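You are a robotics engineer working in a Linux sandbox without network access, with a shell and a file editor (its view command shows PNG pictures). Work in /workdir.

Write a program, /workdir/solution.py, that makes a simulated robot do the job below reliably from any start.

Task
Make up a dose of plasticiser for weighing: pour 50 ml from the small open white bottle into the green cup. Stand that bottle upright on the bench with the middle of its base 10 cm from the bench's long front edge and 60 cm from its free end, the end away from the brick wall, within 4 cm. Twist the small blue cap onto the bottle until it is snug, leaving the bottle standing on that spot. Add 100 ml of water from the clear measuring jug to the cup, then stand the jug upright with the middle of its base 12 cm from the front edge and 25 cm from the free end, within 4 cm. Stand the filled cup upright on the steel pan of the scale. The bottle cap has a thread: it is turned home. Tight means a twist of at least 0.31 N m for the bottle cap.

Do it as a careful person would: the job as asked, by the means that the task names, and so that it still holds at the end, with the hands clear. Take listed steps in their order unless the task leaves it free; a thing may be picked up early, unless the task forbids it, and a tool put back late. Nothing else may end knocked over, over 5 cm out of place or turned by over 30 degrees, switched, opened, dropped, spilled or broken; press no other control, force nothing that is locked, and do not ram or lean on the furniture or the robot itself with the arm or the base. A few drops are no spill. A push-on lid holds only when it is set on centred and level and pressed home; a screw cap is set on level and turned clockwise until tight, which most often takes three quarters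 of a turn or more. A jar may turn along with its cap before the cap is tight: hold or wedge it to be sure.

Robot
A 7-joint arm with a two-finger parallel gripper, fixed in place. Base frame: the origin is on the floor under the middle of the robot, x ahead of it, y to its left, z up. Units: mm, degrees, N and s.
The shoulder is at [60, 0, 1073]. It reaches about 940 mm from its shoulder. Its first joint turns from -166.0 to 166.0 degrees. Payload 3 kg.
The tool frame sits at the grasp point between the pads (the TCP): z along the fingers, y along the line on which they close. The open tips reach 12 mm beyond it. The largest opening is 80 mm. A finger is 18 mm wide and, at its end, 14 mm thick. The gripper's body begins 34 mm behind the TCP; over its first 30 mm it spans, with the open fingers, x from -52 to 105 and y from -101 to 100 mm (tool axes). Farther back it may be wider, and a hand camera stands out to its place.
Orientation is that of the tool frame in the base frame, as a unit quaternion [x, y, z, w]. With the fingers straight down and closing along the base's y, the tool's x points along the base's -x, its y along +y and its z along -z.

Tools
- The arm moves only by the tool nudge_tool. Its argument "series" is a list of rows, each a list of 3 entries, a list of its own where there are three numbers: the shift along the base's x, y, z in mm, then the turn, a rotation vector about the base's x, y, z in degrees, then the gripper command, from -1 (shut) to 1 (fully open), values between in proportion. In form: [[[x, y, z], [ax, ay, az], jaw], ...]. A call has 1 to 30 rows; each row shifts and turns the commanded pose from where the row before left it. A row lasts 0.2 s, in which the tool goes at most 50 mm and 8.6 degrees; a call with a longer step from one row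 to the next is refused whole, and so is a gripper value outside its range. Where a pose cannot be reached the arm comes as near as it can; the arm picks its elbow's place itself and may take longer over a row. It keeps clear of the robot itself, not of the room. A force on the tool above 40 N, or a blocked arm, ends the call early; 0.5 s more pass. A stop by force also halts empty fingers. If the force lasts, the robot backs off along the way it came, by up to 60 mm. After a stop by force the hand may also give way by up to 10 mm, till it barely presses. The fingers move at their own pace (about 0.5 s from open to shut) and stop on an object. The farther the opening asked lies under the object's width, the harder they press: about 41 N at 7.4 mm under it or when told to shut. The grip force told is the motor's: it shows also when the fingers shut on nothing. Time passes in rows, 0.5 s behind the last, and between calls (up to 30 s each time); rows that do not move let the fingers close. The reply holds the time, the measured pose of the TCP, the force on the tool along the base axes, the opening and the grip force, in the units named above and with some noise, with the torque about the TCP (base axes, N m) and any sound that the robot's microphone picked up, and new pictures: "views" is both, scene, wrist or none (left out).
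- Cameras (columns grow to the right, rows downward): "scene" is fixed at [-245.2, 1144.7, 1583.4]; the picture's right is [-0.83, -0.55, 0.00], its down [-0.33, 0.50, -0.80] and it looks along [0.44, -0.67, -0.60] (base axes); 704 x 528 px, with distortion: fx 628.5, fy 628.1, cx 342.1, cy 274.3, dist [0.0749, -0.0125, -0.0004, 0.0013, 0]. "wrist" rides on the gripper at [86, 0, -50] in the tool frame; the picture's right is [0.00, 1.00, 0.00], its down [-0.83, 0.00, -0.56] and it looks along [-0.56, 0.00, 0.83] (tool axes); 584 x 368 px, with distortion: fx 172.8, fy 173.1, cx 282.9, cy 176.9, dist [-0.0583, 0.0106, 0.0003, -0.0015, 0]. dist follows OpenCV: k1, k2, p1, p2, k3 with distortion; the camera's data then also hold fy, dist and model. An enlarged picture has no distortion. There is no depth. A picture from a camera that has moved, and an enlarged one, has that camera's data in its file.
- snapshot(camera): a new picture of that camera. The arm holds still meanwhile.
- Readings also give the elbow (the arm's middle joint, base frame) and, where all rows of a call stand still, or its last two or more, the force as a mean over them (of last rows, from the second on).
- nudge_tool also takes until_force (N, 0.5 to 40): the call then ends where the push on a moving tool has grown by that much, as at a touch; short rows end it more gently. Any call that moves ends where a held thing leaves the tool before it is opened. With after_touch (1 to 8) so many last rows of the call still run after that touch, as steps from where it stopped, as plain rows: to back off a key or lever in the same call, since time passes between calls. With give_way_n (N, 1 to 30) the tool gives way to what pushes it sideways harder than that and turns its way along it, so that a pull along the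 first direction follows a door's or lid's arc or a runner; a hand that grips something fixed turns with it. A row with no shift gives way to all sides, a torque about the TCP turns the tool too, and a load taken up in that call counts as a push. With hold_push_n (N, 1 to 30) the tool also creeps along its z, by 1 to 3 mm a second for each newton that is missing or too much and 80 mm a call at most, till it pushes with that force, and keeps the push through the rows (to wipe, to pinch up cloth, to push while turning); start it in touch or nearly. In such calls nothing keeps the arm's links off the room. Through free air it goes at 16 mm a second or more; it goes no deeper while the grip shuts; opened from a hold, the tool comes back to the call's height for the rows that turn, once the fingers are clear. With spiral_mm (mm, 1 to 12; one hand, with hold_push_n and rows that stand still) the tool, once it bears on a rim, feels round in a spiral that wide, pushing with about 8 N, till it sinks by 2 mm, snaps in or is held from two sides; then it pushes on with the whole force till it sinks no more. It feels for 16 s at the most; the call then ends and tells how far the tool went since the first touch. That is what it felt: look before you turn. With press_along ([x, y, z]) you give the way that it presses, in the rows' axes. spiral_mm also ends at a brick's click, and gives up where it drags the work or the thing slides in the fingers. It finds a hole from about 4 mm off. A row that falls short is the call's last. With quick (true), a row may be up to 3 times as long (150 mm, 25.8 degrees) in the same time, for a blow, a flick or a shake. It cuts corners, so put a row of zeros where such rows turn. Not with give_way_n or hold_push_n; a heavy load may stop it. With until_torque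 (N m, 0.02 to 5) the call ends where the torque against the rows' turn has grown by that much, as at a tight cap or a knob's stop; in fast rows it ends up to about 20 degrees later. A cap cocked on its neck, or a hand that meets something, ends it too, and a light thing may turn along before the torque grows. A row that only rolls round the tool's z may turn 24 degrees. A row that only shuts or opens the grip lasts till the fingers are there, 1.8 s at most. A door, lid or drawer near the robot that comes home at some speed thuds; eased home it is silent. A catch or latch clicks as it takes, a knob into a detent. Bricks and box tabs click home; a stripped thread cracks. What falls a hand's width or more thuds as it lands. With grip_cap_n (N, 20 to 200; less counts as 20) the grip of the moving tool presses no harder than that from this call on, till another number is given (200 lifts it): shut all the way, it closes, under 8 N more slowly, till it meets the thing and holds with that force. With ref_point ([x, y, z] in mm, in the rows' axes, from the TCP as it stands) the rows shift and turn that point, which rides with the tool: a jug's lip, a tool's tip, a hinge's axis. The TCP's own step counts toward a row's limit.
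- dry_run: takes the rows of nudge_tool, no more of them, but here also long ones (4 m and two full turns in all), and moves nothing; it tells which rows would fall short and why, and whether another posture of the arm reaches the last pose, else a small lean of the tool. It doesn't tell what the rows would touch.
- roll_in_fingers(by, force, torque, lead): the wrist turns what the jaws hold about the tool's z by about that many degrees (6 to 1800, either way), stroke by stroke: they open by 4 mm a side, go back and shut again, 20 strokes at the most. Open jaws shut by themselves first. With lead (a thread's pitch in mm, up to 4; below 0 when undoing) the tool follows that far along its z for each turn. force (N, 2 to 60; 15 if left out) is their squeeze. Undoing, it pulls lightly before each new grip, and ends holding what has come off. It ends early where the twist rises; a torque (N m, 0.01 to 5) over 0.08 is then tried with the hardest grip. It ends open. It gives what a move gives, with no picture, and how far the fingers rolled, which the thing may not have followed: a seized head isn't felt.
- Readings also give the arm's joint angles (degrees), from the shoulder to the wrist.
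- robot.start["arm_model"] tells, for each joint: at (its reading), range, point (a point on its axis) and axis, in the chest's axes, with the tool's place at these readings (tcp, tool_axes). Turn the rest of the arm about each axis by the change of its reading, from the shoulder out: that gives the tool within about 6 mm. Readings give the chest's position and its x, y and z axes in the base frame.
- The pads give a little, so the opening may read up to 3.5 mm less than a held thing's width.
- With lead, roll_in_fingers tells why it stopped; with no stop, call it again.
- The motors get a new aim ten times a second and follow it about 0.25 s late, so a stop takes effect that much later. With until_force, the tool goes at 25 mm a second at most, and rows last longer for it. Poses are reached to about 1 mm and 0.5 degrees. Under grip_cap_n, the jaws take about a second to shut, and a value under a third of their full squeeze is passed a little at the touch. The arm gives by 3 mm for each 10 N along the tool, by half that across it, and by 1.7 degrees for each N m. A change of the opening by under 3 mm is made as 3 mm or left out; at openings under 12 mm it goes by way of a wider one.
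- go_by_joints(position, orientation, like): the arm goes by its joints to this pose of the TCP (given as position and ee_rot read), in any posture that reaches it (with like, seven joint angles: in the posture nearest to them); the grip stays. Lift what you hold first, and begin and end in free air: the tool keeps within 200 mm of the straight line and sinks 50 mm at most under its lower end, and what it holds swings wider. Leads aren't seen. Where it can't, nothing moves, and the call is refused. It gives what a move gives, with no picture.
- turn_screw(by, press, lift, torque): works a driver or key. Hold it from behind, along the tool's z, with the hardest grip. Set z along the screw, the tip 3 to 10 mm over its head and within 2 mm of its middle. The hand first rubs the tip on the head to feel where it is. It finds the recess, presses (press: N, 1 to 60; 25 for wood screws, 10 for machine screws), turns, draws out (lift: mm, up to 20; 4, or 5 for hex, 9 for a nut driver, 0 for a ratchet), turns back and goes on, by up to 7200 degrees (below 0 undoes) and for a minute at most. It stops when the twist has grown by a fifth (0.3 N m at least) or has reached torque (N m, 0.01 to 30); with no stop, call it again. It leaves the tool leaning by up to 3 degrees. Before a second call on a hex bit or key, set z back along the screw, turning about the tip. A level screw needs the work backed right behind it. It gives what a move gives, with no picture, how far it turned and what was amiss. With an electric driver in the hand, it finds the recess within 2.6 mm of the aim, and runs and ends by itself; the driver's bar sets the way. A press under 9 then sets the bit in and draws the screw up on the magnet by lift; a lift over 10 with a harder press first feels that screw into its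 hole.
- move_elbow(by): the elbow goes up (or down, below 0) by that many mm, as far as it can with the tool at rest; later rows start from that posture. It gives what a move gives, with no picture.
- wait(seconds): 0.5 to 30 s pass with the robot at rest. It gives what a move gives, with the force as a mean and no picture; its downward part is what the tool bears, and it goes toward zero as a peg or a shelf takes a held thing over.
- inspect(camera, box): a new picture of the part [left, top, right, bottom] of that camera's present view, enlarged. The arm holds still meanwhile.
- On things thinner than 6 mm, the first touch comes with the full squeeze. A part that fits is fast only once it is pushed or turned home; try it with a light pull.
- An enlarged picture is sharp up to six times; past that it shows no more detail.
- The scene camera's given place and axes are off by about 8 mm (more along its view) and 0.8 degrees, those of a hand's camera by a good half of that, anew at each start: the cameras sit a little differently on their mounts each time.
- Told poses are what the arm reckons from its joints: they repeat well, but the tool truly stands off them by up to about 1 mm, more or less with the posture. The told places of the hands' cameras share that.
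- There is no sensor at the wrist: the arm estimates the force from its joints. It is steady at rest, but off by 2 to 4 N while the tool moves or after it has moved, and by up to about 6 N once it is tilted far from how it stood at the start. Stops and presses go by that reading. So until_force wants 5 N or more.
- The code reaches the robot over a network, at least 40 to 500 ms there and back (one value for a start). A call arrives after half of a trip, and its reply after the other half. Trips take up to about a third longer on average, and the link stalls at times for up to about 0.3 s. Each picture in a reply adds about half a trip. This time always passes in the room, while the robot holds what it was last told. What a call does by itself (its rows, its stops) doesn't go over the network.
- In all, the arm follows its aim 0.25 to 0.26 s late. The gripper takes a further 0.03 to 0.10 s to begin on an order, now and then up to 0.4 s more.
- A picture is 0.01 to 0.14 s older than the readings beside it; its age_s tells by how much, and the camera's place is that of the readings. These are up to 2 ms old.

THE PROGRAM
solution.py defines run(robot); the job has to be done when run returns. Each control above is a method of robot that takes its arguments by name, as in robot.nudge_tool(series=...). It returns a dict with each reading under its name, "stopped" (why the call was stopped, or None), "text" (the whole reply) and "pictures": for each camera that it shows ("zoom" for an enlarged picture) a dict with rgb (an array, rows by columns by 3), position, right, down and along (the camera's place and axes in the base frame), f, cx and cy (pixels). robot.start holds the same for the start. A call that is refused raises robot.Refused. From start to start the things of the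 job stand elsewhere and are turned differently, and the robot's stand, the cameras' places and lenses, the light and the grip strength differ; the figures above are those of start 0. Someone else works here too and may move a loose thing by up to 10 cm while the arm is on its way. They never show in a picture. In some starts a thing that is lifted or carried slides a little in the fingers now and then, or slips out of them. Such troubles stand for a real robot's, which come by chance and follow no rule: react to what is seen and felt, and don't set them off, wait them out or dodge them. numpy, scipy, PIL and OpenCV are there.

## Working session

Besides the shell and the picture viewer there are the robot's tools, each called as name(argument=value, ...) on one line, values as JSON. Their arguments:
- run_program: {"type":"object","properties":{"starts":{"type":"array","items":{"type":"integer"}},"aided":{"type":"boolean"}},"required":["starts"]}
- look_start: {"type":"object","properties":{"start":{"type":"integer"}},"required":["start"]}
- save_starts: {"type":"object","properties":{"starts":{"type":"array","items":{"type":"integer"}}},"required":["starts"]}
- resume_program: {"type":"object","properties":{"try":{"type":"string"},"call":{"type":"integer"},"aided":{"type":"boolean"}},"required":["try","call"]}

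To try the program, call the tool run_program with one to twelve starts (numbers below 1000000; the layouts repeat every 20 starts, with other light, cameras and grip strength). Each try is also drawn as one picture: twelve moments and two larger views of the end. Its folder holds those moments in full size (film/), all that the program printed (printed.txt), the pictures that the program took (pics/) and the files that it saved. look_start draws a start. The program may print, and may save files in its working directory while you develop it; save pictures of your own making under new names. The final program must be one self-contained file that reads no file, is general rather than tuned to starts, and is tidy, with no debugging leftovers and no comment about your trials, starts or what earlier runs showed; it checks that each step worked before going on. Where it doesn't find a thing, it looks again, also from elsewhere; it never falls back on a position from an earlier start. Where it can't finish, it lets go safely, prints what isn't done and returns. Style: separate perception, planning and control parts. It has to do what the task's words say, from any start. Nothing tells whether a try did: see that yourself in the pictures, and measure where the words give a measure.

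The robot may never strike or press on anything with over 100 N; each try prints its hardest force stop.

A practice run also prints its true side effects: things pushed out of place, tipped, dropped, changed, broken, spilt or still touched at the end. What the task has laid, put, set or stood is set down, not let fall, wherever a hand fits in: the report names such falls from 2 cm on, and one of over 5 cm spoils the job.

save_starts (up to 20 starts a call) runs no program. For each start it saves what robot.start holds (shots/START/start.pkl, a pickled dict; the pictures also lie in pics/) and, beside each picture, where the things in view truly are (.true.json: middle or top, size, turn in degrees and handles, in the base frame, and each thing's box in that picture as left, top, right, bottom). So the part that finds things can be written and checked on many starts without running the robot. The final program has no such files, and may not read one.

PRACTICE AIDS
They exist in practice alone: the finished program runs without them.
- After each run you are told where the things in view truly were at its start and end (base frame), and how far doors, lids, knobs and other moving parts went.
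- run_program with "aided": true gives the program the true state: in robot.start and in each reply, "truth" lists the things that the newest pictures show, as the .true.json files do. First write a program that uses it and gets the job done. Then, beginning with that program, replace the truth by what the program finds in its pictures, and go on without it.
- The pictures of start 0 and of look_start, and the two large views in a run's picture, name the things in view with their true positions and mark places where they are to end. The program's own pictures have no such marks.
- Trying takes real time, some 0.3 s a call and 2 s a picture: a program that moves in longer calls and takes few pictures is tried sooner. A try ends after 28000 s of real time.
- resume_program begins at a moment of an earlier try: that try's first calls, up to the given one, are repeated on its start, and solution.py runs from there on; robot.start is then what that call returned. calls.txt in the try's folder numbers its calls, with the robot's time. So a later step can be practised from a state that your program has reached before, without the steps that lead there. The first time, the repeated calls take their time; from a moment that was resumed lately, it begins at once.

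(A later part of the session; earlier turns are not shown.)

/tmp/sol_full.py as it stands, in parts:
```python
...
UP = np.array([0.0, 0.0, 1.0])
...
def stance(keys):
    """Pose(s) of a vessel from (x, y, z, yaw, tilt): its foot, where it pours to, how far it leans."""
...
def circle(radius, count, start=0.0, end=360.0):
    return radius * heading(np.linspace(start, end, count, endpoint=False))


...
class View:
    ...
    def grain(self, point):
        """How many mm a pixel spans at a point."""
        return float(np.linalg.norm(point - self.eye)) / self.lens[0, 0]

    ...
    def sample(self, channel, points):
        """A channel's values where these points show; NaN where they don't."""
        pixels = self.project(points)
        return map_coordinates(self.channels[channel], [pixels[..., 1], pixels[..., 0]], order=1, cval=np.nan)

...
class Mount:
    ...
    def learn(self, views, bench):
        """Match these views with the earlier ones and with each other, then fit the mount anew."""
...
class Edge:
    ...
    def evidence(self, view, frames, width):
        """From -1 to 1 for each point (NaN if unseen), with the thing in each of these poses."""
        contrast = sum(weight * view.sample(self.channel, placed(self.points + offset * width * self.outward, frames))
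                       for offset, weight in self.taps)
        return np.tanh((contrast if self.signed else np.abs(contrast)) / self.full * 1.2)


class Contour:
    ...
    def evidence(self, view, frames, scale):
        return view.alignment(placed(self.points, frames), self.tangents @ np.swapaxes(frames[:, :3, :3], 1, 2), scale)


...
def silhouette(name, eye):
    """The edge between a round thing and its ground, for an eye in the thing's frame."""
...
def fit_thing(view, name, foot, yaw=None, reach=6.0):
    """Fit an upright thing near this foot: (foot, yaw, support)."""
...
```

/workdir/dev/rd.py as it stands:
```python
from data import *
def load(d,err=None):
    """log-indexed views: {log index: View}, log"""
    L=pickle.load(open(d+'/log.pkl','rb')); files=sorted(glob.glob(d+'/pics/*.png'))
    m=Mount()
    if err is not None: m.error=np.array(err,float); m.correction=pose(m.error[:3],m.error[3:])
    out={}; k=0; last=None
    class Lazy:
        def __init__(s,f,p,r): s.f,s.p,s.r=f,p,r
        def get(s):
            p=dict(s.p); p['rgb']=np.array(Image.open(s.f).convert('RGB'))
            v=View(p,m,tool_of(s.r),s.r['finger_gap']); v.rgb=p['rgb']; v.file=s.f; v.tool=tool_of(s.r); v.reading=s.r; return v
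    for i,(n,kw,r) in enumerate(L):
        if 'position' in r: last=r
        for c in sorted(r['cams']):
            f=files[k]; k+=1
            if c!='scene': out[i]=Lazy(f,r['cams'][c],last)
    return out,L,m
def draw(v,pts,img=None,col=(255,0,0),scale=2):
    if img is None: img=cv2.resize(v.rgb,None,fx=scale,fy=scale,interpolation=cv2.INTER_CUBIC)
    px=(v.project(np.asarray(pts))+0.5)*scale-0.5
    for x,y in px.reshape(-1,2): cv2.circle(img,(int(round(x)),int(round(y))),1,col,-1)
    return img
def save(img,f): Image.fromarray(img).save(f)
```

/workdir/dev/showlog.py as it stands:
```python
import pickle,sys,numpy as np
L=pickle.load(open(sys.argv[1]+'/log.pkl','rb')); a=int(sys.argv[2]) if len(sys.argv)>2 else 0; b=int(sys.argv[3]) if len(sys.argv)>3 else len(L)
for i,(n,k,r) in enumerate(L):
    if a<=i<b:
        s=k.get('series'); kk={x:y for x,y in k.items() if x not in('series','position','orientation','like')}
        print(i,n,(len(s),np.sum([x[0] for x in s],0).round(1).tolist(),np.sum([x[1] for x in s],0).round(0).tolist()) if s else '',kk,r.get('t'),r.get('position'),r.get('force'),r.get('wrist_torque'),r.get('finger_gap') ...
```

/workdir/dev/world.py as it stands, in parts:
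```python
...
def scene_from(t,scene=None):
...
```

```bash
cd /workdir && cat src/35_manoeuvre.py
```

```text
# ---- grips, and the ways that the held things take

LIP = {"bottle": 16.0, "jug": JUG_SPOUT}
POUR_TILTS = {"bottle": (44.0, 96.0), "jug": (40.0, 80.0)}      # from where the lip is kept over the cup; the most
CARRY_HEIGHT = 115.0
GAUGE_HEIGHT = 330.0                # of the camera
YAW_STEP = 15.0

# A way to take a thing up: how good it is, the grip, the thing's yaw, the posture at the hover, where it is to go.
Plan = collections.namedtuple("Plan", "merit grip yaw hover goal")


class Grip:
    """A way to hold a thing: the tool's pose and its way in, both in the thing's frame."""

    def __init__(self, name, tool, way_in, opening, gap, gauges=()):
        self.name = name
        self.held = np.linalg.inv(tool)
        self.way_in = np.array(way_in, float)       # offsets from the grasp, the farthest first
        self.opening = opening                      # on the way in
        self.gap = gap                              # least and most opening that means a hold
        self.gauges = gauges                        # (tilt, offset of the cup from the camera) with a free view

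    def tool_at(self, key, offset=(0.0, 0.0, 0.0)):
        return stance(key) @ pose(offset) @ np.linalg.inv(self.held)

    def entry(self, keys, step=30.0):
        """Tool paths from the hover to the grasp for things at these stances."""
        corners = np.vstack([self.way_in, np.zeros(3)])
        offsets = [corners[:1]] + [np.linspace(a, b, int(np.linalg.norm(b - a) / step) + 2)[1:]
                                   for a, b in zip(corners, corners[1:])]
        return np.stack([self.tool_at(keys, offset) for offset in np.vstack(offsets)], -3)

    def rate(self, planner, joints, keys, touching=()):
        """How the arm would follow as it carries the thing through key stances."""
        return planner.without(self.name).follow(joints, key_path(keys, self.held), np.mean(self.gap),
                                                 load_balls(self.name, self.held), touching)


def bottle_grip():
    """Round the body, from the side; the bottle pours away from the hand."""
    return Grip("bottle", aimed_pose([-6.0, 0.0, 80.0], [1.0, 0.0, -0.2126], UP), [[-70, 0, 120], [-70, 0, 0]],
                80.0, (62.0, 74.0), [(44.0, np.array([0.0, side * 190.0, 0.0])) for side in (-1, 1)])


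def rim_grip(name, angle, side, slant=0.0, depth=18.0):
    """A pinch of the wall from above, at this angle round the rim, the hand slanted along the wall."""
    (low, _), (high, height) = OUTLINE[name]
    lean = (high - low) / height
    outward, along = heading(angle), side * heading(angle + 90.0)
    tool = aimed_pose((high - 1.0 - lean * depth) * outward + (height - depth) * UP, -UP - lean * outward, along)
    tool = tool @ pose(turn=[0.0, slant, 0.0])
    back = -tool[:3, 2]
    return Grip(name, tool, [100.0 * back + 30.0 * outward * (name == "cup"), 35.0 * back], 30.0, (0.6, 7.0),
                [(0.0, 145.0 * outward - 40.0 * along)])


def cap_grip():
    return Grip("cap", aimed_pose([0.0, 0.0, 13.5], -UP, heading(0.0)), [[0, 0, 90], [0, 0, 35]], 58.0, (33.0, 40.0))


def upright_key(foot, yaw, lift=0.0):
    return np.r_[foot + lift * UP, yaw, 0.0]


def merit_of(safety, travel):
    return safety - travel / 3000.0


def entries(planner, grip, keys, lift):
    """Ways to take a thing up from these stances: (index of the stance, hover posture, safety, lifted posture)."""
    keys = np.array(keys)
    paths = grip.entry(keys)
    index, hover = postures(paths[:, 0])
    if not len(index):
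        return index, hover, np.zeros(0), hover
    safety, joints, _ = planner.follow(hover, paths[index], grip.opening, touching=(grip.name, "bench"))
    lifts = np.stack([keys[index], keys[index] + [0.0, 0.0, lift, 0.0, 0.0]], 1)
    lift_safety, joints, _ = planner.follow(joints, key_path(lifts, grip.held), grip.opening, touching=(grip.name, "bench"))
    return index, hover, np.minimum(safety, lift_safety), joints


def safest(safety, joints, keep):
    """Indices of the few safest postures."""
    order = np.argsort(-safety - joint_margin(joints) / 1000.0)[:keep]
    return order[safety[order] >= safety[order[0]] - 0.25]


def transfers(key, goal, yaw, height):
    """Key stances from where a thing is held to just over its goal: straight, coming down early, and bowed."""
    top = max(key[2], BENCH_Z + height)
    start, end, over = np.r_[key[:2], top, key[3:]], np.r_[goal[:2], top, yaw, 0.0], upright_key(goal, yaw, 30.0)
    middle = (start + end) / 2.0
    bow = np.r_[130.0 * heading(bearing(middle[:3] - ARM_FOOT)), 0.0, 0.0]
    return [[key, start, np.r_[middle[:4], 0.0], end, over],
            [key, start, middle, np.r_[(middle[:3] + end[:3]) / 2.0, end[3:]], over],
            [key, start, middle + bow, end, over]]


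def placings(planner, grip, joints, keys, goal, height):
    """For each posture and stance the best way to put the held thing down: (merits, key stances)."""
    turns = np.arange(-150.0, 151.0, YAW_STEP * 2)
    paths = np.array([path for key in keys for turn in turns for path in transfers(key, goal, key[3] + turn, height)])
    index = np.repeat(np.arange(len(keys)), len(paths) // len(keys))
    safety, joints, travel = grip.rate(planner, joints[index], paths)
    yaws = paths[:, -1, 3]
    stands = np.array([upright_key(goal, yaw) for yaw in yaws])
    leave = planner.without(grip.name).follow(joints, grip.entry(stands)[:, ::-1], grip.opening, touching=("bench",))[0]
    if grip.name == "jug":
        handles = goal - JUG_HANDLE[1] * heading(yaws) + 40.0 * UP
        leave = np.minimum(leave, planner.distance(handles, ("jug", "bench")) / 60.0)
    merit = merit_of(np.minimum(safety, leave), travel).reshape(len(keys), -1)
    return merit.max(1), paths[np.arange(len(keys)) * merit.shape[1] + merit.argmax(1)]


# ---- pouring

def pour_key(name, cup, yaw, tilt):
    """The stance that holds the lip as low over the cup as the vessel's side allows."""
    height = HEIGHT[name]
    heights = np.linspace(0.0, height, 60)
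    radii = np.interp(heights, OUTLINE[name][:, 1], OUTLINE[name][:, 0])
    radii = np.maximum(radii, LIP[name] - 0.6 * (height - heights))
    c, s = np.cos(np.radians(tilt)), np.sin(np.radians(tilt))
    ahead, above = radii * c + heights * s, heights * c - radii * s
    back = 12.0 + ahead[-1]
    outside = np.maximum(back - ahead - OUTLINE["cup"][-1, 0], 0.0)
    room = 26.0
    needed = HEIGHT["cup"] + np.sqrt(np.maximum(room ** 2 - outside ** 2, 0.0)) - above
    lift = max(needed[outside < room].max(), 38.0 - above.min())
    return np.r_[cup - back * heading(yaw) + lift * UP, yaw, tilt]


class Pouring:
    """The stances of a vessel that pours into the cup, and the search for good headings for them."""

    def __init__(self, planner, grip, goal):
        self.planner, self.grip, self.goal = planner, grip, goal
        self.low, self.high = POUR_TILTS[grip.name]

    @property
    def cup(self):
        return self.planner.scene.foot["cup"]

    def gauge_key(self, yaw, side):
        """The stance from which the camera looks past the vessel into the cup."""
        tilt, offset = self.grip.gauges[side]
        key = np.array([0.0, 0.0, 0.0, yaw, tilt])
        camera = (self.grip.tool_at(key) @ WRIST_CAMERA)[:3, 3]
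        key[:3] = self.cup + GAUGE_HEIGHT * UP - carried(pose(turn=[0, 0, yaw]), offset) - camera
        return key

    def to_gauge(self, key, yaw, side):
        gauge = self.gauge_key(yaw, side)
        return [key, np.r_[key[:2], max(key[2], gauge[2]), key[3:]], gauge]

    def tilting(self, yaw, start, end, count=None):
        tilts = np.linspace(start, end, count or int(abs(end - start) / 6.0) + 2)
        return [pour_key(self.grip.name, self.cup, yaw, tilt) for tilt in tilts]

    def dip(self, yaw, side, tilt):
        """From the gauging stance to pouring at this tilt."""
        gauge, keys = self.gauge_key(yaw, side), self.tilting(yaw, self.low, tilt)
        return [gauge, np.r_[keys[0][:2], max(gauge[2], keys[0][2]), keys[0][3:]]] + keys

    def headings(self, joints, keys, keep=12):
        """The best of all ways on from these postures and stances: (merit, which of them, yaw, side)."""
        options = list(itertools.product(range(len(keys)), np.arange(-180.0, 181.0, YAW_STEP), range(len(self.grip.gauges))))
        options = [(i, keys[i, 3] + turn, side) for i, turn, side in options]
        safety, joints, travel = self.grip.rate(self.planner, joints[[i for i, _, _ in options]],
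                                                [self.to_gauge(keys[i], yaw, side) for i, yaw, side in options])
        good = np.flatnonzero(safety >= min(safety.max(), LEAST_SAFETY))
        dip_safety, _, dip_travel = self.grip.rate(self.planner, joints[good],
                                                   [self.dip(*options[i][1:], self.high) for i in good], ("cup",))
        merit = merit_of(np.minimum(safety[good], dip_safety), travel[good] + dip_travel)
        best = np.argsort(-merit)[:keep]
        gauges = np.array([self.gauge_key(*options[i][1:]) for i in good[best]])
        merit = np.minimum(merit[best], 0.1 + placings(self.planner, self.grip, joints[good[best]], gauges,
                                                       self.goal, CARRY_HEIGHT)[0])
        return (merit.max(),) + options[good[best[np.argmax(merit)]]]

    def pickings(self, yaws):
        """The best way to pick the vessel up with one of these yaws: (merit, yaw, posture at the hover)."""
        foot = self.planner.scene.foot[self.grip.name]
        index, hover, safety, joints = entries(self.planner, self.grip, [upright_key(foot, yaw) for yaw in yaws], CARRY_HEIGHT)
        if not len(index):
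            return -np.inf, 0.0, None
        good = safest(safety, joints, 10)
        merit, which, _, _ = self.headings(joints[good], np.array([upright_key(foot, yaws[i], CARRY_HEIGHT) for i in index[good]]))
        return min(merit, safety[good[which]]), yaws[index[good[which]]], hover[good[which]]


def vessel_plans(planner, name, goal):
    """Ways to take up a vessel for pouring. The jug is pinched beside its handle, where it hangs steadiest."""
    if name == "bottle":
        grip = bottle_grip()
        merit, yaw, hover = Pouring(planner, grip, goal).pickings(np.arange(0.0, 360.0, YAW_STEP))
        return [Plan(merit, grip, yaw, hover, goal)]
    plans = []
    for liking, angle, slants in ((1.0, 153.0, (0.0,)), (0.9, 153.0, (15.0, -15.0)), (0.6, 125.0, (0.0, 15.0, -15.0))):
        for way_round, side, slant in itertools.product((1, -1), (1, -1), slants):
            grip = rim_grip(name, way_round * angle, side, slant, 16.0 if slant else 22.0)
            merit, yaw, hover = Pouring(planner, grip, goal).pickings([planner.scene.yaw[name]])
            plans.append(Plan(liking * merit, grip, yaw, hover, goal))
        if max(plan.merit for plan in plans) > 0.55 * liking:
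            break
    return plans


def capacity(name):
    """How much a vessel keeps at each tilt: (tilts, volumes)."""
    inner = INNER[name]
    x, z = np.meshgrid(np.arange(-60.0, 60.0, 0.25), np.arange(inner[0, 1], HEIGHT[name], 0.25))
    cells = 2.0 * np.sqrt(np.maximum(np.interp(z, inner[:, 1], inner[:, 0]) ** 2 - x * x, 0.0)) * 0.25 ** 2 / 1000.0
    tilts = np.arange(POUR_TILTS[name][0], POUR_TILTS[name][1] + 0.1, 2.0)
    return tilts, np.array([cells[(z - HEIGHT[name]) * np.cos(tilt) < (x - LIP[name] + 2.5) * np.sin(tilt)].sum()
                            for tilt in np.radians(tilts)])


def next_tilt(name, tilt, amount):
    """The tilt that pours this amount at the most from a vessel that has run dry at a given tilt."""
    tilts, volumes = capacity(name)
    return float(np.interp(amount - np.interp(tilt, tilts, volumes), -volumes, tilts))


# ---- the cup and the cap

CUP_CARRY_HEIGHT = 200.0
CAP_CARRY_HEIGHT = 210.0
STROKE = (-150.0, 65.0)             # the last joint's angles between which the cap is turned


def cup_plans(planner, goals):
    """Ways to take up the cup for one of these goals, the first liked best."""
    foot, yaws = planner.scene.foot["cup"], np.arange(0.0, 360.0, 20.0)
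    plans = []
    for slant, side in itertools.product((0.0, 20.0), (1, -1)):
        grip = rim_grip("cup", 0.0, side, slant)
        index, hover, safety, joints = entries(planner, grip, [upright_key(foot, yaw) for yaw in yaws], CUP_CARRY_HEIGHT)
        if not len(index):
            continue
        good = safest(safety, joints, 24)
        keys = np.array([upright_key(foot, yaws[i], CUP_CARRY_HEIGHT) for i in index[good]])
        for goal in goals:
            merit = np.minimum(safety[good], placings(planner, grip, joints[good], keys, goal, CUP_CARRY_HEIGHT)[0])
            best = good[np.argmax(merit)]
            liking = 1.0 - slant / 70.0 - np.linalg.norm(goal - goals[0]) / 200.0
            plans.append(Plan(merit.max() * liking, grip, yaws[index[best]], hover[best], goal))
            if merit.max() > 0.9:
                break
        if max(plan.merit for plan in plans) > 0.72:
            break
    return plans


def cap_plans(planner):
    """Ways to take up the cap that leave room for a second grip a quarter turn on."""
    foot, yaws, grip = planner.scene.foot["cap"], np.arange(0.0, 360.0, YAW_STEP), cap_grip()
    index, hover, safety, joints = entries(planner, grip, [upright_key(foot, yaw) for yaw in yaws], 25.0)
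    if not len(index):
        return []
    keys = [[upright_key(foot, yaws[i] + turn, lift) for turn, lift in ((0, 25), (90, 25), (90, 0), (90, 60))]
            for i in index]
    turn_safety, joints, _ = planner.follow(joints, key_path(keys, grip.held), grip.opening, touching=("cap", "bench"))
    merit = np.minimum(safety, turn_safety) - np.abs(np.degrees(joints[:, 6]) - np.mean(STROKE)) / 1000.0
    return [Plan(merit[i], grip, yaws[index[i]], hover[i], None) for i in np.argsort(-merit)[:4]]


def plans_over_cap(planner, foot):
    """Ways to grip the cap where it sits on the bottle, at the start of a stroke."""
    yaws, grip = np.arange(0.0, 360.0, YAW_STEP), cap_grip()
    index, hover, safety, joints = entries(planner.without("bottle"), grip, [upright_key(foot, yaw) for yaw in yaws], 1.0)
    merit = safety - np.abs(np.degrees(joints[:, 6]) - STROKE[0]) / 500.0
    return [Plan(merit[i], grip, yaws[index[i]], hover[i], None) for i in np.argsort(-merit)[:4]]


def room_at(planner, name, places):
    """How much room a thing would have at each of these places."""
    balls = body_balls(name)[:8 * max(1, int(HEIGHT[name] / 35))]
    return (planner.distance(places[:, None] + balls[:, :3], (name, "bench")) - balls[:, 3]).min(1)


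def free_spot(planner, name, spot, reach=21.0):
    """The place on the bench near a spot that leaves a thing room: (place, room)."""
    places = spot + np.vstack([np.zeros((1, 3))] + [circle(reach * share, 16) for share in (0.33, 0.67, 1.0)])
    room = np.minimum(room_at(planner, name, places), planner.scene.bench.local(places)[:, 1] - OUTLINE[name][0, 0] + 15.0)
    best = np.argmax(np.minimum(room, 35.0) - 10.0 * np.linalg.norm(places - spot, axis=1) / reach)
    return places[best], room[best]


def clear_place(planner):
    """A place for the cup between the two spots that is out of the way of both."""
    scene = planner.scene
    places = grid(scene.bench.frame, np.arange(330.0, 560.0, 10.0), np.arange(80.0, 200.0, 10.0)).reshape(-1, 3)
    room = room_at(planner, "cup", places)
    for name, spot in SPOTS.items():
        apart = np.linalg.norm(places - scene.bench.point(*spot), axis=1)
        room = np.minimum(room, apart - OUTLINE[name][:, 0].max() - OUTLINE["cup"][-1, 0])
    return places[np.argmax(room)]
```

```bash
cd /workdir && cat src/30_plan.py
```

```text
# ======================================================================================
# Planning
# ======================================================================================

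LINKS = ((0, 333, 0), (0, 0, -90), (0, 316, 90), (82.5, 0, 90), (-82.5, 384, -90), (0, 0, 90), (88, 0, 90))
JOINT_SIGN = np.array([1, 1, 1, -1, 1, -1, 1.0])
JOINT_ZERO = np.radians([0, 0, 0, 0, 0, 180, 45])
JOINT_RANGE = np.radians([[-164, 164], [-99, 99], [-164, 164], [6, 174], [-164, 164], [-33, 179], [-209, 119]])
ARM_FOOT = np.array([60.0, 0.0, 740.0])
STAND_POLE = np.array([-160.0, 170.0])
WRIST_TO_TCP = pose([0, 0, 207], [0, 0, 135])
WRIST_CAMERA = pose([86, 0, -50], [0, -34.3, 0]) @ pose(turn=[0, 0, 90])

# Balls (x, y, z, radius) that cover the arm, by the frame that carries them; frame 7 is the tool.
ARM_BALLS = {
    2: [[0, 0, -90, 65], [82, 45, 0, 62]],
    3: [[0, 0, 45, 62], [-82, 90, 0, 62]],
    4: [[0, 0, -220, 60], [0, 65, -140, 45], [0, 90, -70, 42], [0, 80, 0, 54], [0, 20, 0, 54]],
    5: [[0, 0, 0, 56], [88, 35, 0, 50], [88, -15, 0, 50]],
    6: [[0, 0, 75, 48], [45, 45, 82, 32]],
}
HAND_BALLS = np.array([[x, y, z, 22.0] for x in (-11, 11) for y in (-81, -40, 0, 40, 81) for z in (-55, -90)]
                      + [[86, 0, -55, 24], [52, 0, -78, 16], [-35, 0, -75, 20]], float)
FINGER_BALLS = np.array([[0, 7, 3, 10], [0, 10, -12, 11], [0, 15, -26, 13]], float)

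GOOD_JOINT_MARGIN = 20.0
GOOD_CLEARANCE = 25.0
LEAST_SAFETY = 0.12


def chain(joints):
    """Frames of the seven links and the tool for a batch of postures: (n, 8, 4, 4)."""
    angles = np.atleast_2d(joints) * JOINT_SIGN + JOINT_ZERO
    frames = np.empty((len(angles), 8, 4, 4))
    frame = pose(ARM_FOOT)
    for index, (reach, rise, twist) in enumerate(LINKS):
        ct, st = np.cos(np.radians(twist)), np.sin(np.radians(twist))
        c, s = np.cos(angles[:, index]), np.sin(angles[:, index])
        link = np.zeros((len(angles), 4, 4))
        link[:, 0, 0], link[:, 0, 1], link[:, 0, 3] = c, -s, reach
        link[:, 1, 0], link[:, 1, 1], link[:, 1, 2], link[:, 1, 3] = s * ct, c * ct, -st, -st * rise
        link[:, 2, 0], link[:, 2, 1], link[:, 2, 2], link[:, 2, 3] = s * st, c * st, ct, ct * rise
        link[:, 3, 3] = 1.0
        frame = frames[:, index] = frame @ link
    frames[:, 7] = frame @ WRIST_TO_TCP
    return frames


def step_toward(joints, targets, damping=1e-4):
    """One least-motion step of each posture toward its tool pose, and the miss before it."""
    frames = chain(joints)
    tool = frames[:, 7]
    axes = frames[:, :7, :3, 2] * JOINT_SIGN[:, None]
    levers = (tool[:, None, :3, 3] - frames[:, :7, :3, 3]) / 1000.0
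    columns = np.concatenate([np.cross(axes, levers), axes], 2)
    miss = np.concatenate([(targets[..., :3, 3] - tool[:, :3, 3]) / 1000.0,
                           np.radians(turn_between(tool, targets))], 1)
    gram = np.swapaxes(columns, 1, 2) @ columns + damping * np.eye(6)
    step = (columns @ np.linalg.solve(gram, miss[..., None]))[..., 0]
    step *= np.minimum(1.0, 0.5 / (np.abs(step).max(1, keepdims=True) + 1e-9))
    return joints + step, np.linalg.norm(miss, axis=1)


def joint_margin(joints):
    return np.degrees(np.minimum(joints - JOINT_RANGE[:, 0], JOINT_RANGE[:, 1] - joints).min(-1))


def postures(targets):
    """Different elbow-up postures that reach these tool poses: (index of the pose, joints)."""
    seeds = np.radians([[swing, 10, -swing, 110, roll, 70, 0] for swing in (-45, 0, 45) for roll in (-100, 0, 100)])
    index = np.repeat(np.arange(len(targets)), len(seeds))
    joints = np.tile(seeds, (len(targets), 1))
    offset = targets[index, :3, 3] - 207.0 * targets[index, :3, 2] - ARM_FOOT
    joints[:, 0] += np.arctan2(offset[:, 1], offset[:, 0])
    across = np.swapaxes(chain(joints)[:, 7, :3, :3], 1, 2) @ targets[index, :3, :3]
    joints[:, 6] += np.arctan2(across[:, 1, 0] - across[:, 0, 1], across[:, 0, 0] + across[:, 1, 1])
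    for _ in range(25):
        joints, miss = step_toward(joints, targets[index], 1e-3)
    middle = JOINT_RANGE.mean(1)
    joints = middle + np.radians(wrap(np.degrees(joints - middle)))
    kept = []
    for i in np.flatnonzero((miss < 2e-3) & (joint_margin(joints) > 3.0) & (np.abs(joints[:, 2]) < 1.5)):
        if all(index[i] != index[k] or np.abs(joints[i] - joints[k]).max() > 0.4 for k in kept[-len(seeds):]):
            kept.append(i)
    return index[kept], joints[kept]


def body_balls(name):
    """Balls that cover a thing, in its own frame."""
    outline = OUTLINE[name]
    balls = []
    for height in np.linspace(12.0, max(HEIGHT[name] - 12.0, 12.0), max(1, int(HEIGHT[name] / 35))):
        radius = np.interp(height, outline[:, 1], outline[:, 0])
        balls += [[x, y, height, 14.0] for x, y, _ in circle(radius - 12.0, 8)]
    if name == "jug":
        balls += [[-96.0, 0, height, 12.0] for height in (37, 70, 100, 128)] + [[JUG_SPOUT - 10, 0, 137, 11.0]]
    return np.array(balls)


class Planner:
    """Rates tool paths by how the arm would follow them, and finds safe ways through free air."""

    def __init__(self, scene):
        self.scene = scene

    def without(self, name):
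        """A planner for when this thing has left its place."""
        scene = copy.copy(self.scene)
        scene.foot = {other: foot for other, foot in scene.foot.items() if other != name}
        return Planner(scene)

    def distance(self, points, ignore=()):
        """Distance of points from the furniture, the clutter and the job's things."""
        scene = self.scene
        result = np.hypot(*(points[..., :2] - STAND_POLE).T).T - 50.0
        if scene.bench is None:
            return np.minimum(result, points[..., 2] - BENCH_Z - 200.0)
        local = scene.bench.local(points)
        far = 1e4
        if scene.pan is None:
            boxes = [(-far, far, 250.0, far, 110.0), (-far, far, 450.0, far, 300.0), (-far, far, 640.0, far, 425.0)]
        else:
            u, v, _ = scene.bench.local(scene.pan)
            boxes = [(-far, far, v - 300, far, 60.0),            # the row of bricks and tools
                     (u - 130, u + 45, v - 297, far, 86.0),      # the brush in that row
                     (u - 165, u + 165, v - 205, far, 106.0),    # the scale
                     (u + 175, far, v - 90, far, 300.0),         # the pump and the control box
                     (-far, u - 180, v + 60, far, 275.0),        # the spray bottle
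                     (-far, far, v + 115, far, 425.0)]           # the scale's display
        boxes.append((-far, -300.0, -far, far, far))             # the rack beyond the free end
        if "bench" not in ignore:
            boxes.append((0.0, far, 0.0, far, 0.0))
        for u0, u1, v0, v1, top in boxes:
            du = np.maximum(np.maximum(u0 - local[..., 0], local[..., 0] - u1), 0.0)
            dv = np.maximum(np.maximum(v0 - local[..., 1], local[..., 1] - v1), 0.0)
            dz = np.maximum(local[..., 2] - top, 0.0)
            result = np.minimum(result, np.sqrt(du * du + dv * dv + dz * dz))
        for name, foot in scene.foot.items():
            if name in ignore:
                continue
            posts = [(foot, OUTLINE[name], HEIGHT[name] + (6.0 if name == "bottle" else 0.0))]
            if name == "jug":
                spout = heading(scene.yaw[name])
                posts += [(foot - 92.0 * spout, np.array([[13.0, 0.0]]), JUG_HANDLE_Z[1]),
                          (foot + 50.0 * spout, np.array([[0.0, 110.0], [21.0, 145.0]]), HEIGHT[name])]
            for centre, outline, top in posts:
                offset = points - centre
                side = np.hypot(offset[..., 0], offset[..., 1]) - np.interp(offset[..., 2], outline[:, 1], outline[:, 0])
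                result = np.minimum(result, np.hypot(np.maximum(side, 0.0), np.maximum(offset[..., 2] - top, 0.0)))
        return result

    def clearance(self, joints, opening, load=None, touching=()):
        """Least room round the arm, hand and load; fingers and load may touch what is named."""
        frames = chain(joints)

        def from_own_body(centres):
            offset = centres - ARM_FOOT
            return np.hypot(np.hypot(offset[..., 0], offset[..., 1]), np.maximum(offset[..., 2] - 350.0, 0.0)) - 115.0

        taken = tuple(name for name in touching if name != "bench" and load is None)
        fingers = FINGER_BALLS + [0.0, opening / 2, 0.0, 0.0]
        groups = [(frame, balls, ()) for frame, balls in ARM_BALLS.items()]
        groups += [(7, HAND_BALLS, taken), (7, np.vstack([fingers, fingers * [1, -1, 1, 1]]), touching)]
        if load is not None:
            groups.append((7, load, touching))
        room = np.full(len(frames), np.inf)
        for frame, balls, ignore in groups:
            balls = np.asarray(balls, float)
            centres = placed(balls[:, :3], frames[:, frame])
            distance = self.distance(centres, ignore)
            if frame >= 5:
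                distance = np.minimum(distance, from_own_body(centres))
            room = np.minimum(room, (distance - balls[:, 3]).min(1))
        return room

    def follow(self, joints, paths, opening, load=None, touching=()):
        """Let each posture follow its path (n, steps, 4, 4). Gives safety (1 is ample), end joints, travel."""
        joints = np.array(np.atleast_2d(joints))
        safety, travel = np.ones(len(joints)), np.zeros(len(joints))
        for step in range(paths.shape[1]):
            live = np.flatnonzero(safety > -1.0)
            if not len(live):
                break
            now = joints[live]
            for _ in range(3):
                now, miss = step_toward(now, paths[live, step])
            stride = np.degrees(np.abs(now - joints[live]).max(1))
            safety[live] = np.min([safety[live], joint_margin(now) / GOOD_JOINT_MARGIN,
                                   (np.degrees(now[:, 3]) - 30.0) / GOOD_JOINT_MARGIN,
                                   self.clearance(now, opening, load, touching) / GOOD_CLEARANCE,
                                   (40.0 - stride) / 20.0, np.where(miss < 4e-3, 1.0, -2.0)], axis=0)
            joints[live] = now
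            travel[live] += stride
        return safety, joints, travel

    def sweep(self, start, ends, opening, load=None):
        """Safety of straight moves in joint space from one posture to each of several."""
        ends = np.atleast_2d(ends)
        shares = np.linspace(0.0, 1.0, 25)[1:, None, None]
        way = (start + shares * (ends - start)).reshape(-1, 7)
        room = self.clearance(way, opening, load).reshape(len(shares), -1).min(0)
        return np.minimum(1.0, room / min(GOOD_CLEARANCE, max(self.clearance(start, opening, load)[0], 5.0)))

    def way(self, start, end, opening):
        """Postures to pass through from one posture to another, or None."""
        if self.sweep(start, end, opening)[0] > 0.95:
            return [end]
        vias = np.array([(1 - share) * start + share * end for share in (0.25, 0.5, 0.75)
                         for _ in range(6)])
        vias[:, 1] -= np.radians(np.tile([10, 20, 30, 10, 20, 0], 3))
        vias[:, 3] -= np.radians(np.tile([10, 20, 30, 30, 45, 20], 3))
        safety = np.minimum(self.sweep(start, vias, opening), self.sweep(end, vias, opening))
        safety[joint_margin(vias) < 3.0] = -1.0
        best = int(np.argmax(safety))
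        return [vias[best], end] if safety[best] > 0.6 else None

    def best_way(self, start, ends, merits, opening):
        """Which of these postures to take, by their merit and the way there: (index, way) or None."""
        costs = np.degrees(np.abs(ends - start) * [1, 1, 1, 1, 1, 1, 0.3]).max(1) / 600.0
        for index in np.argsort(costs - merits)[:8]:
            way = self.way(start, ends[index], opening) if merits[index] > LEAST_SAFETY else None
            if way is not None:
                return index, way
        return None

    def way_to_view(self, start, camera, target, opening, unlike=()):
        """A way to a posture with the hand's camera at one point and aimed at another, or None."""
        yaws = np.arange(0.0, 360.0, 20.0)
        index, ends = postures(np.array([view_pose(camera, target, yaw) for yaw in yaws]))
        if not len(index):
            return None
        merits = np.min([np.ones(len(ends)), joint_margin(ends) / GOOD_JOINT_MARGIN,
                         self.clearance(ends, opening) / GOOD_CLEARANCE], axis=0)
        for yaw in unlike:
            merits *= 1.0 - 0.3 * np.cos(np.radians(yaws[index] - yaw) / 2) ** 4
        choice = self.best_way(start, ends, merits, opening)
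        return choice and choice[1]


def view_pose(camera, target, yaw):
    """The tool's pose that aims the hand's camera at a target, the picture's down being toward yaw."""
    return aimed_pose(camera, target - camera, heading(yaw)) @ pose(turn=[0, 0, -90]) @ np.linalg.inv(WRIST_CAMERA)


def key_path(keys, held, step=35.0, turn=9.0):
    """Tool paths (n, steps, 4, 4) that take a held thing through key stances (n, keys, 5)."""
    keys = np.asarray(keys, float)
    pieces = []
    for index in range(keys.shape[1] - 1):
        change = keys[:, index + 1] - keys[:, index]
        count = max(np.linalg.norm(change[:, :3], axis=1).max() / step, np.abs(change[:, 3:]).max() / turn)
        shares = np.linspace(0.0, 1.0, int(np.ceil(count + 1e-6)) + 1)[1:, None]
        pieces.append(keys[:, index, None] + shares * change[:, None])
    return stance(np.concatenate(pieces, 1)) @ np.linalg.inv(held)


def load_balls(name, held):
    balls = body_balls(name)
    return np.column_stack([carried(held, balls[:, :3]), balls[:, 3]])
```

```bash
cd /workdir && ls runs | tail -5; cat dev/data.py dev/lib.py | head -80; ls runs/023_start6 runs/023_start6/pics; cat runs/023_start6/notes.txt | head; python3 dev/showlog.py runs/023_start6 0 30
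```

```text
019_start26
020_start21
021_start21
022_start26
023_start6
import sys,glob,pickle,json; sys.path.insert(0,'/workdir/dev')
from world import *
from PIL import Image
def pic(f):
    d=json.load(open(f.replace('.png','.json'))); d['rgb']=np.array(Image.open(f).convert('RGB')); return d
def run_data(d):
    L=pickle.load(open(d+'/log.pkl','rb'))
    files=sorted(glob.glob(d+'/pics/*.png'))
    out=[]; last=None; k=0
    order=[f for f in files]
    for n,kw,r in L:
        if 'position' in r: last=r
        for c in sorted(r['cams']):
            f=order[k]; k+=1
            assert f.endswith(c+'.png'),(f,c)
            p=dict(r['cams'][c]); p['rgb']=np.array(Image.open(f).convert('RGB')); out.append((c,f,p,last,r.get('truth')))
    return out
def tool_of(r): return pose(r['position'],Rotation.from_quat(r['ee_rot']).as_rotvec(degrees=True))
def all_truth(D):
    t={}
    for x in D[::-1]:
        for y in x[4] or []: t[y['name']]=y
    return t
SURVEYS=sorted(glob.glob('/workdir/runs/01[34]_*'))
def views_of(d,mount=None):
    D=run_data(d); out=[]
    for c,f,p,r,t in D:
        v=View(p) if c=='scene' else View(p,mount,tool_of(r),r['finger_gap'])
        v.kind=c; v.file=f; v.rgb=p['rgb']; out.append(v)
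    return out,scene_from(all_truth(D))
np.set_printoptions(precision=2,suppress=True,linewidth=200)
def calibrated(d):
    m=Mount(); m.error=pickle.load(open(d+'/mount.pkl','rb')); m.correction=pose(m.error[:3],m.error[3:])
    V,sc=views_of(d,m); return V,[v for v in V if v.kind=='zoom'],sc
import glob
for _f in sorted(glob.glob('/workdir/src/*.py')): exec(compile(open(_f).read(),_f,'exec'))
runs/023_start6:
calls.txt
film
film.png
log.pkl
mount.npy
notes.txt
pics
printed.txt
solution.py
state.pkl

runs/023_start6/pics:
000_scene.json
000_scene.png
000_wrist.json
000_wrist.png
002_wrist.json
002_wrist.png
003_zoom.json
003_zoom.png
007_wrist.json
007_wrist.png
008_zoom.json
008_zoom.png
009_zoom.json
009_zoom.png
013_wrist.json
013_wrist.png
015_zoom.json
015_zoom.png
016_zoom.json
016_zoom.png
021_wrist.json
021_wrist.png
022_zoom.json
022_zoom.png
023_zoom.json
023_zoom.png
025_zoom.json
025_zoom.png
027_wrist.json
027_wrist.png
028_zoom.json
028_zoom.png
030_zoom.json
030_zoom.png
031_zoom.json
031_zoom.png
036_wrist.json
036_wrist.png
037_zoom.json
037_zoom.png
038_zoom.json
038_zoom.png
043_wrist.json
043_wrist.png
044_zoom.json
044_zoom.png
0 start  {} 0.0 [264.1, 381.9, 1183.4] [0.0, 0.0, 0.0] [0.0, 0.0, 0.0] 80.0 
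1 go_by_joints  {} 1.9 [285.3, 326.7, 1180.2] [-0.6, -1.3, 1.8] [0.29, 0.0, -0.12] 80.0 
2 snapshot  {'camera': 'wrist'} None None None None None 
3 inspect  {'camera': 'wrist', 'box': [242, 132, 340, 210]} None None None None None 
4 go_by_joints  {} 6.5 [237.5, 336.4, 1167.1] [0.0, -0.1, 3.1] [0.23, 0.04, -0.08] 80.0 
5 go_by_joints  {} 9.2 [193.9, 358.2, 1180.5] [-3.0, 0.3, 0.0] [0.0, -0.27, 0.02] 80.0 
6 snapshot  {'camera': 'wrist'} None None None None None 
7 inspect  {'camera': 'wrist', 'box': [240, 140, 337, 217]} None None None None None 
8 inspect  {'camera': 'wrist', 'box': [238, 137, 336, 213]} None None None None None 
9 go_by_joints  {} 14.1 [245.9, 308.7, 1252.7] [-1.6, -0.3, -0.8] [-0.14, -0.14, 0.1] 80.0 
10 go_by_joints  {} 16.3 [254.7, 336.8, 1179.9] [-0.5, -1.8, -1.3] [0.08, 0.06, 0.08] 80.0 
11 snapshot  {'camera': 'wrist'} None None None None None 
12 inspect  {'camera': 'wrist', 'box': [225, 161, 322, 238]} None None None None None 
13 inspect  {'camera': 'wrist', 'box': [224, 157, 322, 235]} None None None None None 
14 go_by_joints  {} 21.8 [220.7, 366.5, 1225.0] [0.8, 0.0, -0.3] [-0.02, 0.17, 0.03] 80.0 
15 go_by_joints  {} 24.6 [84.6, 420.2, 1224.1] [-0.3, 0.0, 0.9] [0.16, 0.05, 0.02] 80.0 
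16 go_by_joints  {} 27.3 [-93.0, 440.9, 1180.1] [-1.7, 0.8, 3.2] [0.3, -0.07, 0.05] 80.0 
17 snapshot  {'camera': 'wrist'} None None None None None 
18 inspect  {'camera': 'wrist', 'box': [88, 139, 186, 213]} None None None None None 
19 inspect  {'camera': 'wrist', 'box': [88, 141, 185, 216]} None None None None None 
20 inspect  {'camera': 'wrist', 'box': [92, 137, 189, 212]} None None None None None 
21 go_by_joints  {} 33.4 [523.9, 86.9, 1180.2] [-0.1, -0.5, 1.0] [0.14, 0.12, 0.06] 80.0 
22 snapshot  {'camera': 'wrist'} None None None None None 
23 inspect  {'camera': 'wrist', 'box': [347, 24, 445, 107]} None None None None None 
24 inspect  {'camera': 'wrist', 'box': [347, 24, 445, 107]} None None None None None 
25 inspect  {'camera': 'wrist', 'box': [346, 29, 444, 112]} None None None None None 
26 go_by_joints  {} 40.0 [307.8, -395.8, 1178.4] [0.6, -2.5, 0.4] [0.28, 0.11, 0.03] 80.0 
27 go_by_joints  {} 43.1 [-216.0, -373.3, 1177.8] [0.2, -1.7, -1.4] [0.08, 0.05, 0.18] 80.0 
28 go_by_joints  {} 46.1 [-389.0, 119.4, 1180.1] [-1.8, -1.3, -2.0] [0.02, -0.04, 0.03] 80.0 
29 snapshot  {'camera': 'wrist'} None None None None None 
```

```bash
cd /workdir && cat > /tmp/a.py <<'E'
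import sys; sys.path.insert(0,'/workdir/dev')
from rd import *
V,L,m=load('/workdir/runs/023_start6')
T={}
for n,k,r in L:
    for t in r.get('truth') or []: T[t['name']]=t
print([k for k in T])
cup=[t for n,t in T.items() if 'cup' in n][0]; print(cup)
foot=np.r_[cup['centre'][:2],850.]
ims=[]
for i in (3,7,8,12,13):
    v=V[i].get()
    f,_,r=fit_thing(v,'cup',foot,reach=14)
    print(i,f-foot,r,v.grain(foot), v.eye-foot)
    e=silhouette('cup',v.eye-f)
    for w in (1,1.5,2,3):
        ev=e.evidence(v,stance(np.r_[f,0,0][None]),w); print('  w',w,np.nanmean(ev).round(2),np.isfinite(ev).mean())
    for rr in (45,48,50,51,52,53,55,58): print('   r',rr,np.nanmedian(v.sample('green',f+circle(rr,40)+85*UP)).round(2),end='')
    print()
    ims.append(cv2.resize(draw(v,e.points+f,scale=1),(500,400)))
save(np.hstack(ims[:3]),'/tmp/o.png')
E
python3 /tmp/a.py
```

```text
['plasticiser bottle', 'mixing cup', 'front of the bench', 'measuring jug', 'bench scale pan', 'masonry sponge', 'mortar dropping', 'bench scale tare button', 'scrubbing brush', 'half brick', 'bottle cap', 'wire brush']
{'name': 'mixing cup', 'centre': [230.0, 340.0, 893.0], 'size': [104.0, 101.0, 85.0], 'yaw': 0.0, 'tilt': 0, 'foot_top_z': [850.0, 935.0]}
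3 [3.01 3.2  0.  ] 0.37656323115030926 0.5132679503436746 [ 13.3 -14.1 419.2]
  w 1 0.38 1.0
  w 1.5 0.45 1.0
  w 2 0.51 1.0
  w 3 0.65 1.0
   r 45 0.55   r 48 0.51   r 50 0.18   r 51 -0.01   r 52 -0.05   r 53 -0.08   r 55 -0.09   r 58 -0.09
7 [ 0.4  -4.13  0.  ] 0.3764824602339003 0.505771171282791 [  4.5   3.  419.3]
  w 1 0.38 1.0
  w 1.5 0.44 1.0
  w 2 0.51 1.0
  w 3 0.64 1.0
   r 45 0.56   r 48 0.51   r 50 0.16   r 51 -0.03   r 52 -0.06   r 53 -0.08   r 55 -0.09   r 58 -0.09
8 [-1.25 -8.24  0.  ] 0.37776141696506077 0.4993270756258182 [  4.5   3.  419.3]
  w 1 0.38 1.0
  w 1.5 0.45 1.0
  w 2 0.51 1.0
  w 3 0.66 1.0
   r 45 0.55   r 48 0.51   r 50 0.18   r 51 -0.03   r 52 -0.08   r 53 -0.09   r 55 -0.09   r 58 -0.1
12 [ 8.32 -0.18  0.  ] 0.36979712380303276 0.5098111440966293 [ 33.   37.6 419.2]
  w 1 0.37 1.0
  w 1.5 0.44 1.0
  w 2 0.51 1.0
  w 3 0.63 1.0
   r 45 0.55   r 48 0.51   r 50 0.18   r 51 -0.02   r 52 -0.07   r 53 -0.08   r 55 -0.1   r 58 -0.09
13 [8.   0.32 0.  ] 0.36986610624525285 0.5163583762554046 [ 33.   37.6 419.2]
  w 1 0.37 1.0
  w 1.5 0.44 1.0
  w 2 0.5 1.0
  w 3 0.64 1.0
   r 45 0.55   r 48 0.51   r 50 0.15   r 51 -0.02   r 52 -0.07   r 53 -0.09   r 55 -0.1   r 58 -0.1
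```

```bash
cd /workdir && cat > /tmp/b.py <<'E'
import glob,json
for s in range(20):
    T={}
    for f in glob.glob(f'/workdir/shots/{s}/**/*.true.json',recursive=True):
        d=json.load(open(f)); d=d if isinstance(d,list) else d.get('things',d)
        for t in d: T[t['name']]=t
    print(s,[(n.split()[-1],T[n]['size']) for n in ('mixing cup','measuring jug','plasticiser bottle','bottle cap') if n in T])
E
python3 /tmp/b.py; ls runs; ls runs/*start6
```

```text
0 [('cup', [104.0, 101.0, 85.0]), ('jug', [173.0, 120.0, 145.0]), ('bottle', [70.0, 70.0, 165.0])]
1 [('cup', [104.0, 101.0, 85.0]), ('jug', [173.0, 120.0, 145.0]), ('bottle', [70.0, 70.0, 165.0])]
2 [('cup', [104.0, 101.0, 85.0]), ('jug', [173.0, 120.0, 145.0]), ('bottle', [70.0, 70.0, 165.0])]
3 [('cup', [104.0, 101.0, 85.0]), ('jug', [173.0, 120.0, 145.0]), ('bottle', [70.0, 70.0, 165.0])]
4 [('cup', [104.0, 101.0, 85.0]), ('jug', [173.0, 120.0, 145.0]), ('bottle', [70.0, 70.0, 165.0])]
5 [('cup', [104.0, 101.0, 85.0]), ('jug', [173.0, 120.0, 145.0]), ('bottle', [70.0, 70.0, 165.0])]
6 [('cup', [104.0, 101.0, 85.0]), ('jug', [173.0, 120.0, 145.0]), ('bottle', [70.0, 70.0, 165.0])]
7 [('cup', [104.0, 101.0, 85.0]), ('jug', [173.0, 120.0, 145.0]), ('bottle', [70.0, 70.0, 165.0])]
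8 [('cup', [104.0, 101.0, 85.0]), ('jug', [173.0, 120.0, 145.0]), ('bottle', [70.0, 70.0, 165.0])]
9 [('cup', [104.0, 101.0, 85.0]), ('jug', [173.0, 120.0, 145.0]), ('bottle', [70.0, 70.0, 165.0]), ('cap', [38.0, 37.0, 16.0])]
10 [('cup', [104.0, 101.0, 85.0]), ('jug', [173.0, 120.0, 145.0]), ('bottle', [70.0, 70.0, 165.0])]
11 [('cup', [104.0, 101.0, 85.0]), ('jug', [173.0, 120.0, 145.0]), ('bottle', [70.0, 70.0, 165.0])]
12 [('cup', [104.0, 101.0, 85.0]), ('jug', [173.0, 120.0, 145.0]), ('bottle', [70.0, 70.0, 165.0])]
13 [('cup', [104.0, 101.0, 85.0]), ('jug', [173.0, 120.0, 145.0]), ('bottle', [70.0, 70.0, 165.0])]
14 [('cup', [104.0, 101.0, 85.0]), ('jug', [173.0, 120.0, 145.0]), ('bottle', [70.0, 70.0, 165.0])]
15 [('cup', [104.0, 101.0, 85.0]), ('jug', [173.0, 120.0, 145.0]), ('bottle', [70.0, 70.0, 165.0])]
16 [('cup', [104.0, 101.0, 85.0]), ('jug', [173.0, 120.0, 145.0]), ('bottle', [70.0, 70.0, 165.0])]
17 [('cup', [104.0, 101.0, 85.0]), ('jug', [173.0, 120.0, 145.0]), ('bottle', [70.0, 70.0, 165.0])]
18 [('cup', [104.0, 101.0, 85.0]), ('jug', [173.0, 120.0, 145.0]), ('bottle', [70.0, 70.0, 165.0])]
19 [('cup', [104.0, 101.0, 85.0]), ('jug', [173.0, 120.0, 145.0]), ('bottle', [70.0, 70.0, 165.0])]
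002_start0
003_start0
004_start0
005_start0
006_start0
007_start0
008_start0
008_start5
009_start5
010_start5
011_start5
013_start24
013_start35
014_start21
014_start22
014_start23
014_start26
014_start27
014_start29
014_start31
014_start32
014_start38
014_start39
015_start21
015_start26
016_start21
016_start24
016_start26
017_start26
017_start5
018_start5
019_start21
019_start26
020_start21
021_start21
022_start26
023_start6
calls.txt
film
film.png
log.pkl
mount.npy
notes.txt
pics
printed.txt
solution.py
state.pkl
```

View /tmp/o.png

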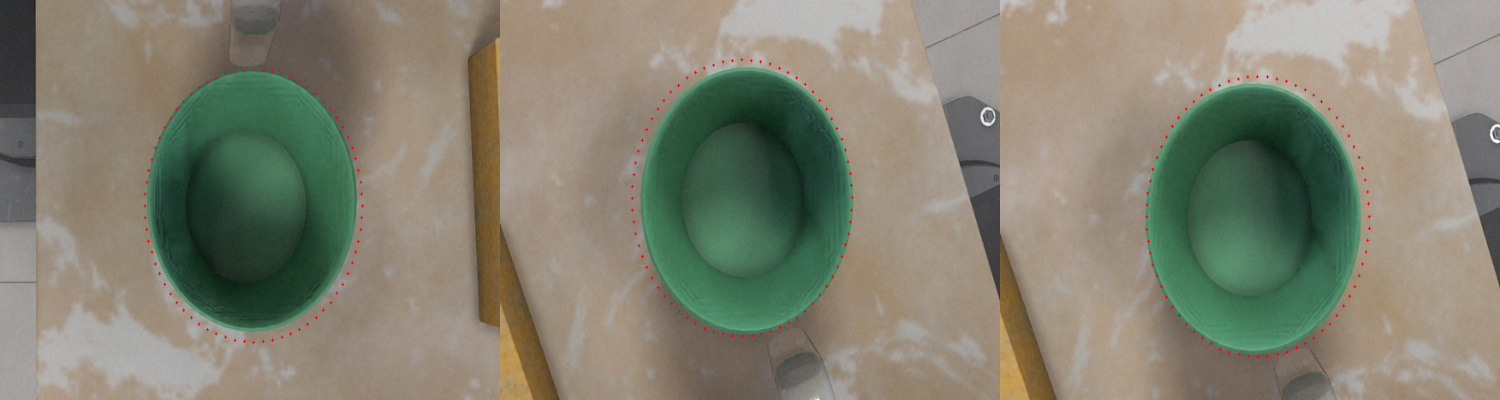

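```bash
cd /workdir && cat > /tmp/c.py <<'E'
import sys; sys.path.insert(0,'/workdir/dev')
from rd import *
import os
for d in sorted(glob.glob('/workdir/runs/01[3-9]*')):
    if os.path.exists(d+'/mount.pkl'): print(d[-11:],np.array(pickle.load(open(d+'/mount.pkl','rb'))))
    elif os.path.exists(d+'/mount.npy'): print(d[-11:],np.load(d+'/mount.npy'))
V,L,m=load('/workdir/runs/023_start6')
T={}
for n,k,r in L:
    for t in r.get('truth') or []: T[t['name']]=t
sc=scene_from(T)
vs=[V[i].get() for i in V if L[i][0]=='snapshot']
m.learn(vs[:4],sc.bench); print(len(m.links),m.error)
m.learn(vs[4:],sc.bench); print(len(m.links),m.error)
foot=sc.foot['cup']
for i in (3,7,8,12,13):
    v=V[i].get()
    f,_,r=fit_thing(v,'cup',foot,reach=14); print(f-foot,r)
E
python3 /tmp/c.py
```

```text
013_start24 [ 1.33 -2.31  3.81 -0.1   0.27 -0.03]
013_start35 [ 1.55  0.58 -0.99  0.02  0.41  0.15]
014_start21 [ 1.42  6.2   6.58 -0.55  0.62  0.32]
014_start22 [  1.02  -2.16 -10.3    0.1   -0.03  -0.61]
014_start23 [ 0.23  1.64  0.8  -0.01 -0.02  0.19]
014_start26 [ 1.1  -1.14  1.69  0.82  0.14  0.  ]
014_start27 [ -5.59   3.77 -12.52   0.46   0.12  -0.32]
014_start29 [ 1.26 -0.42 -1.15 -0.34 -0.49 -0.16]
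014_start31 [-3.43 -2.24  2.34  0.49  0.05  0.29]
014_start32 [ 0.26 -0.01 -3.33 -0.12  0.25  0.08]
014_start38 [-2.27 -0.81  6.02  0.16  0.57 -0.06]
014_start39 [ 1.32  6.78 -0.83  0.09  0.37  0.1 ]
016_start21 [ 2.39  4.43  5.41 -0.73  0.46  0.26]
016_start26 [ 2.95 -2.12  1.8   0.65 -0.06  0.08]
017_start26 [ 3.38 -1.65  1.25  0.74 -0.12  0.06]
/017_start5 [-0.58  1.3  -5.69 -0.32 -0.07 -0.46]
019_start21 [ 2.61  4.64  5.64 -0.7   0.45  0.31]
019_start26 [ 3.55 -2.3   1.36  0.66 -0.15  0.03]
4 [ -2.39   2.25 -11.9    0.22  -0.25   0.11]
4 [ -2.39   2.25 -11.9    0.22  -0.25   0.11]
[ 1.2  -0.85  0.  ] 0.8787726296318902
[-1.04 -2.13  0.  ] 0.889876577589247
[-1.04 -2.16  0.  ] 0.8907693227132162
[ 0.99 -2.8   0.  ] 0.8854119512769911
[ 1.04 -2.8   0.  ] 0.884434700012207
```

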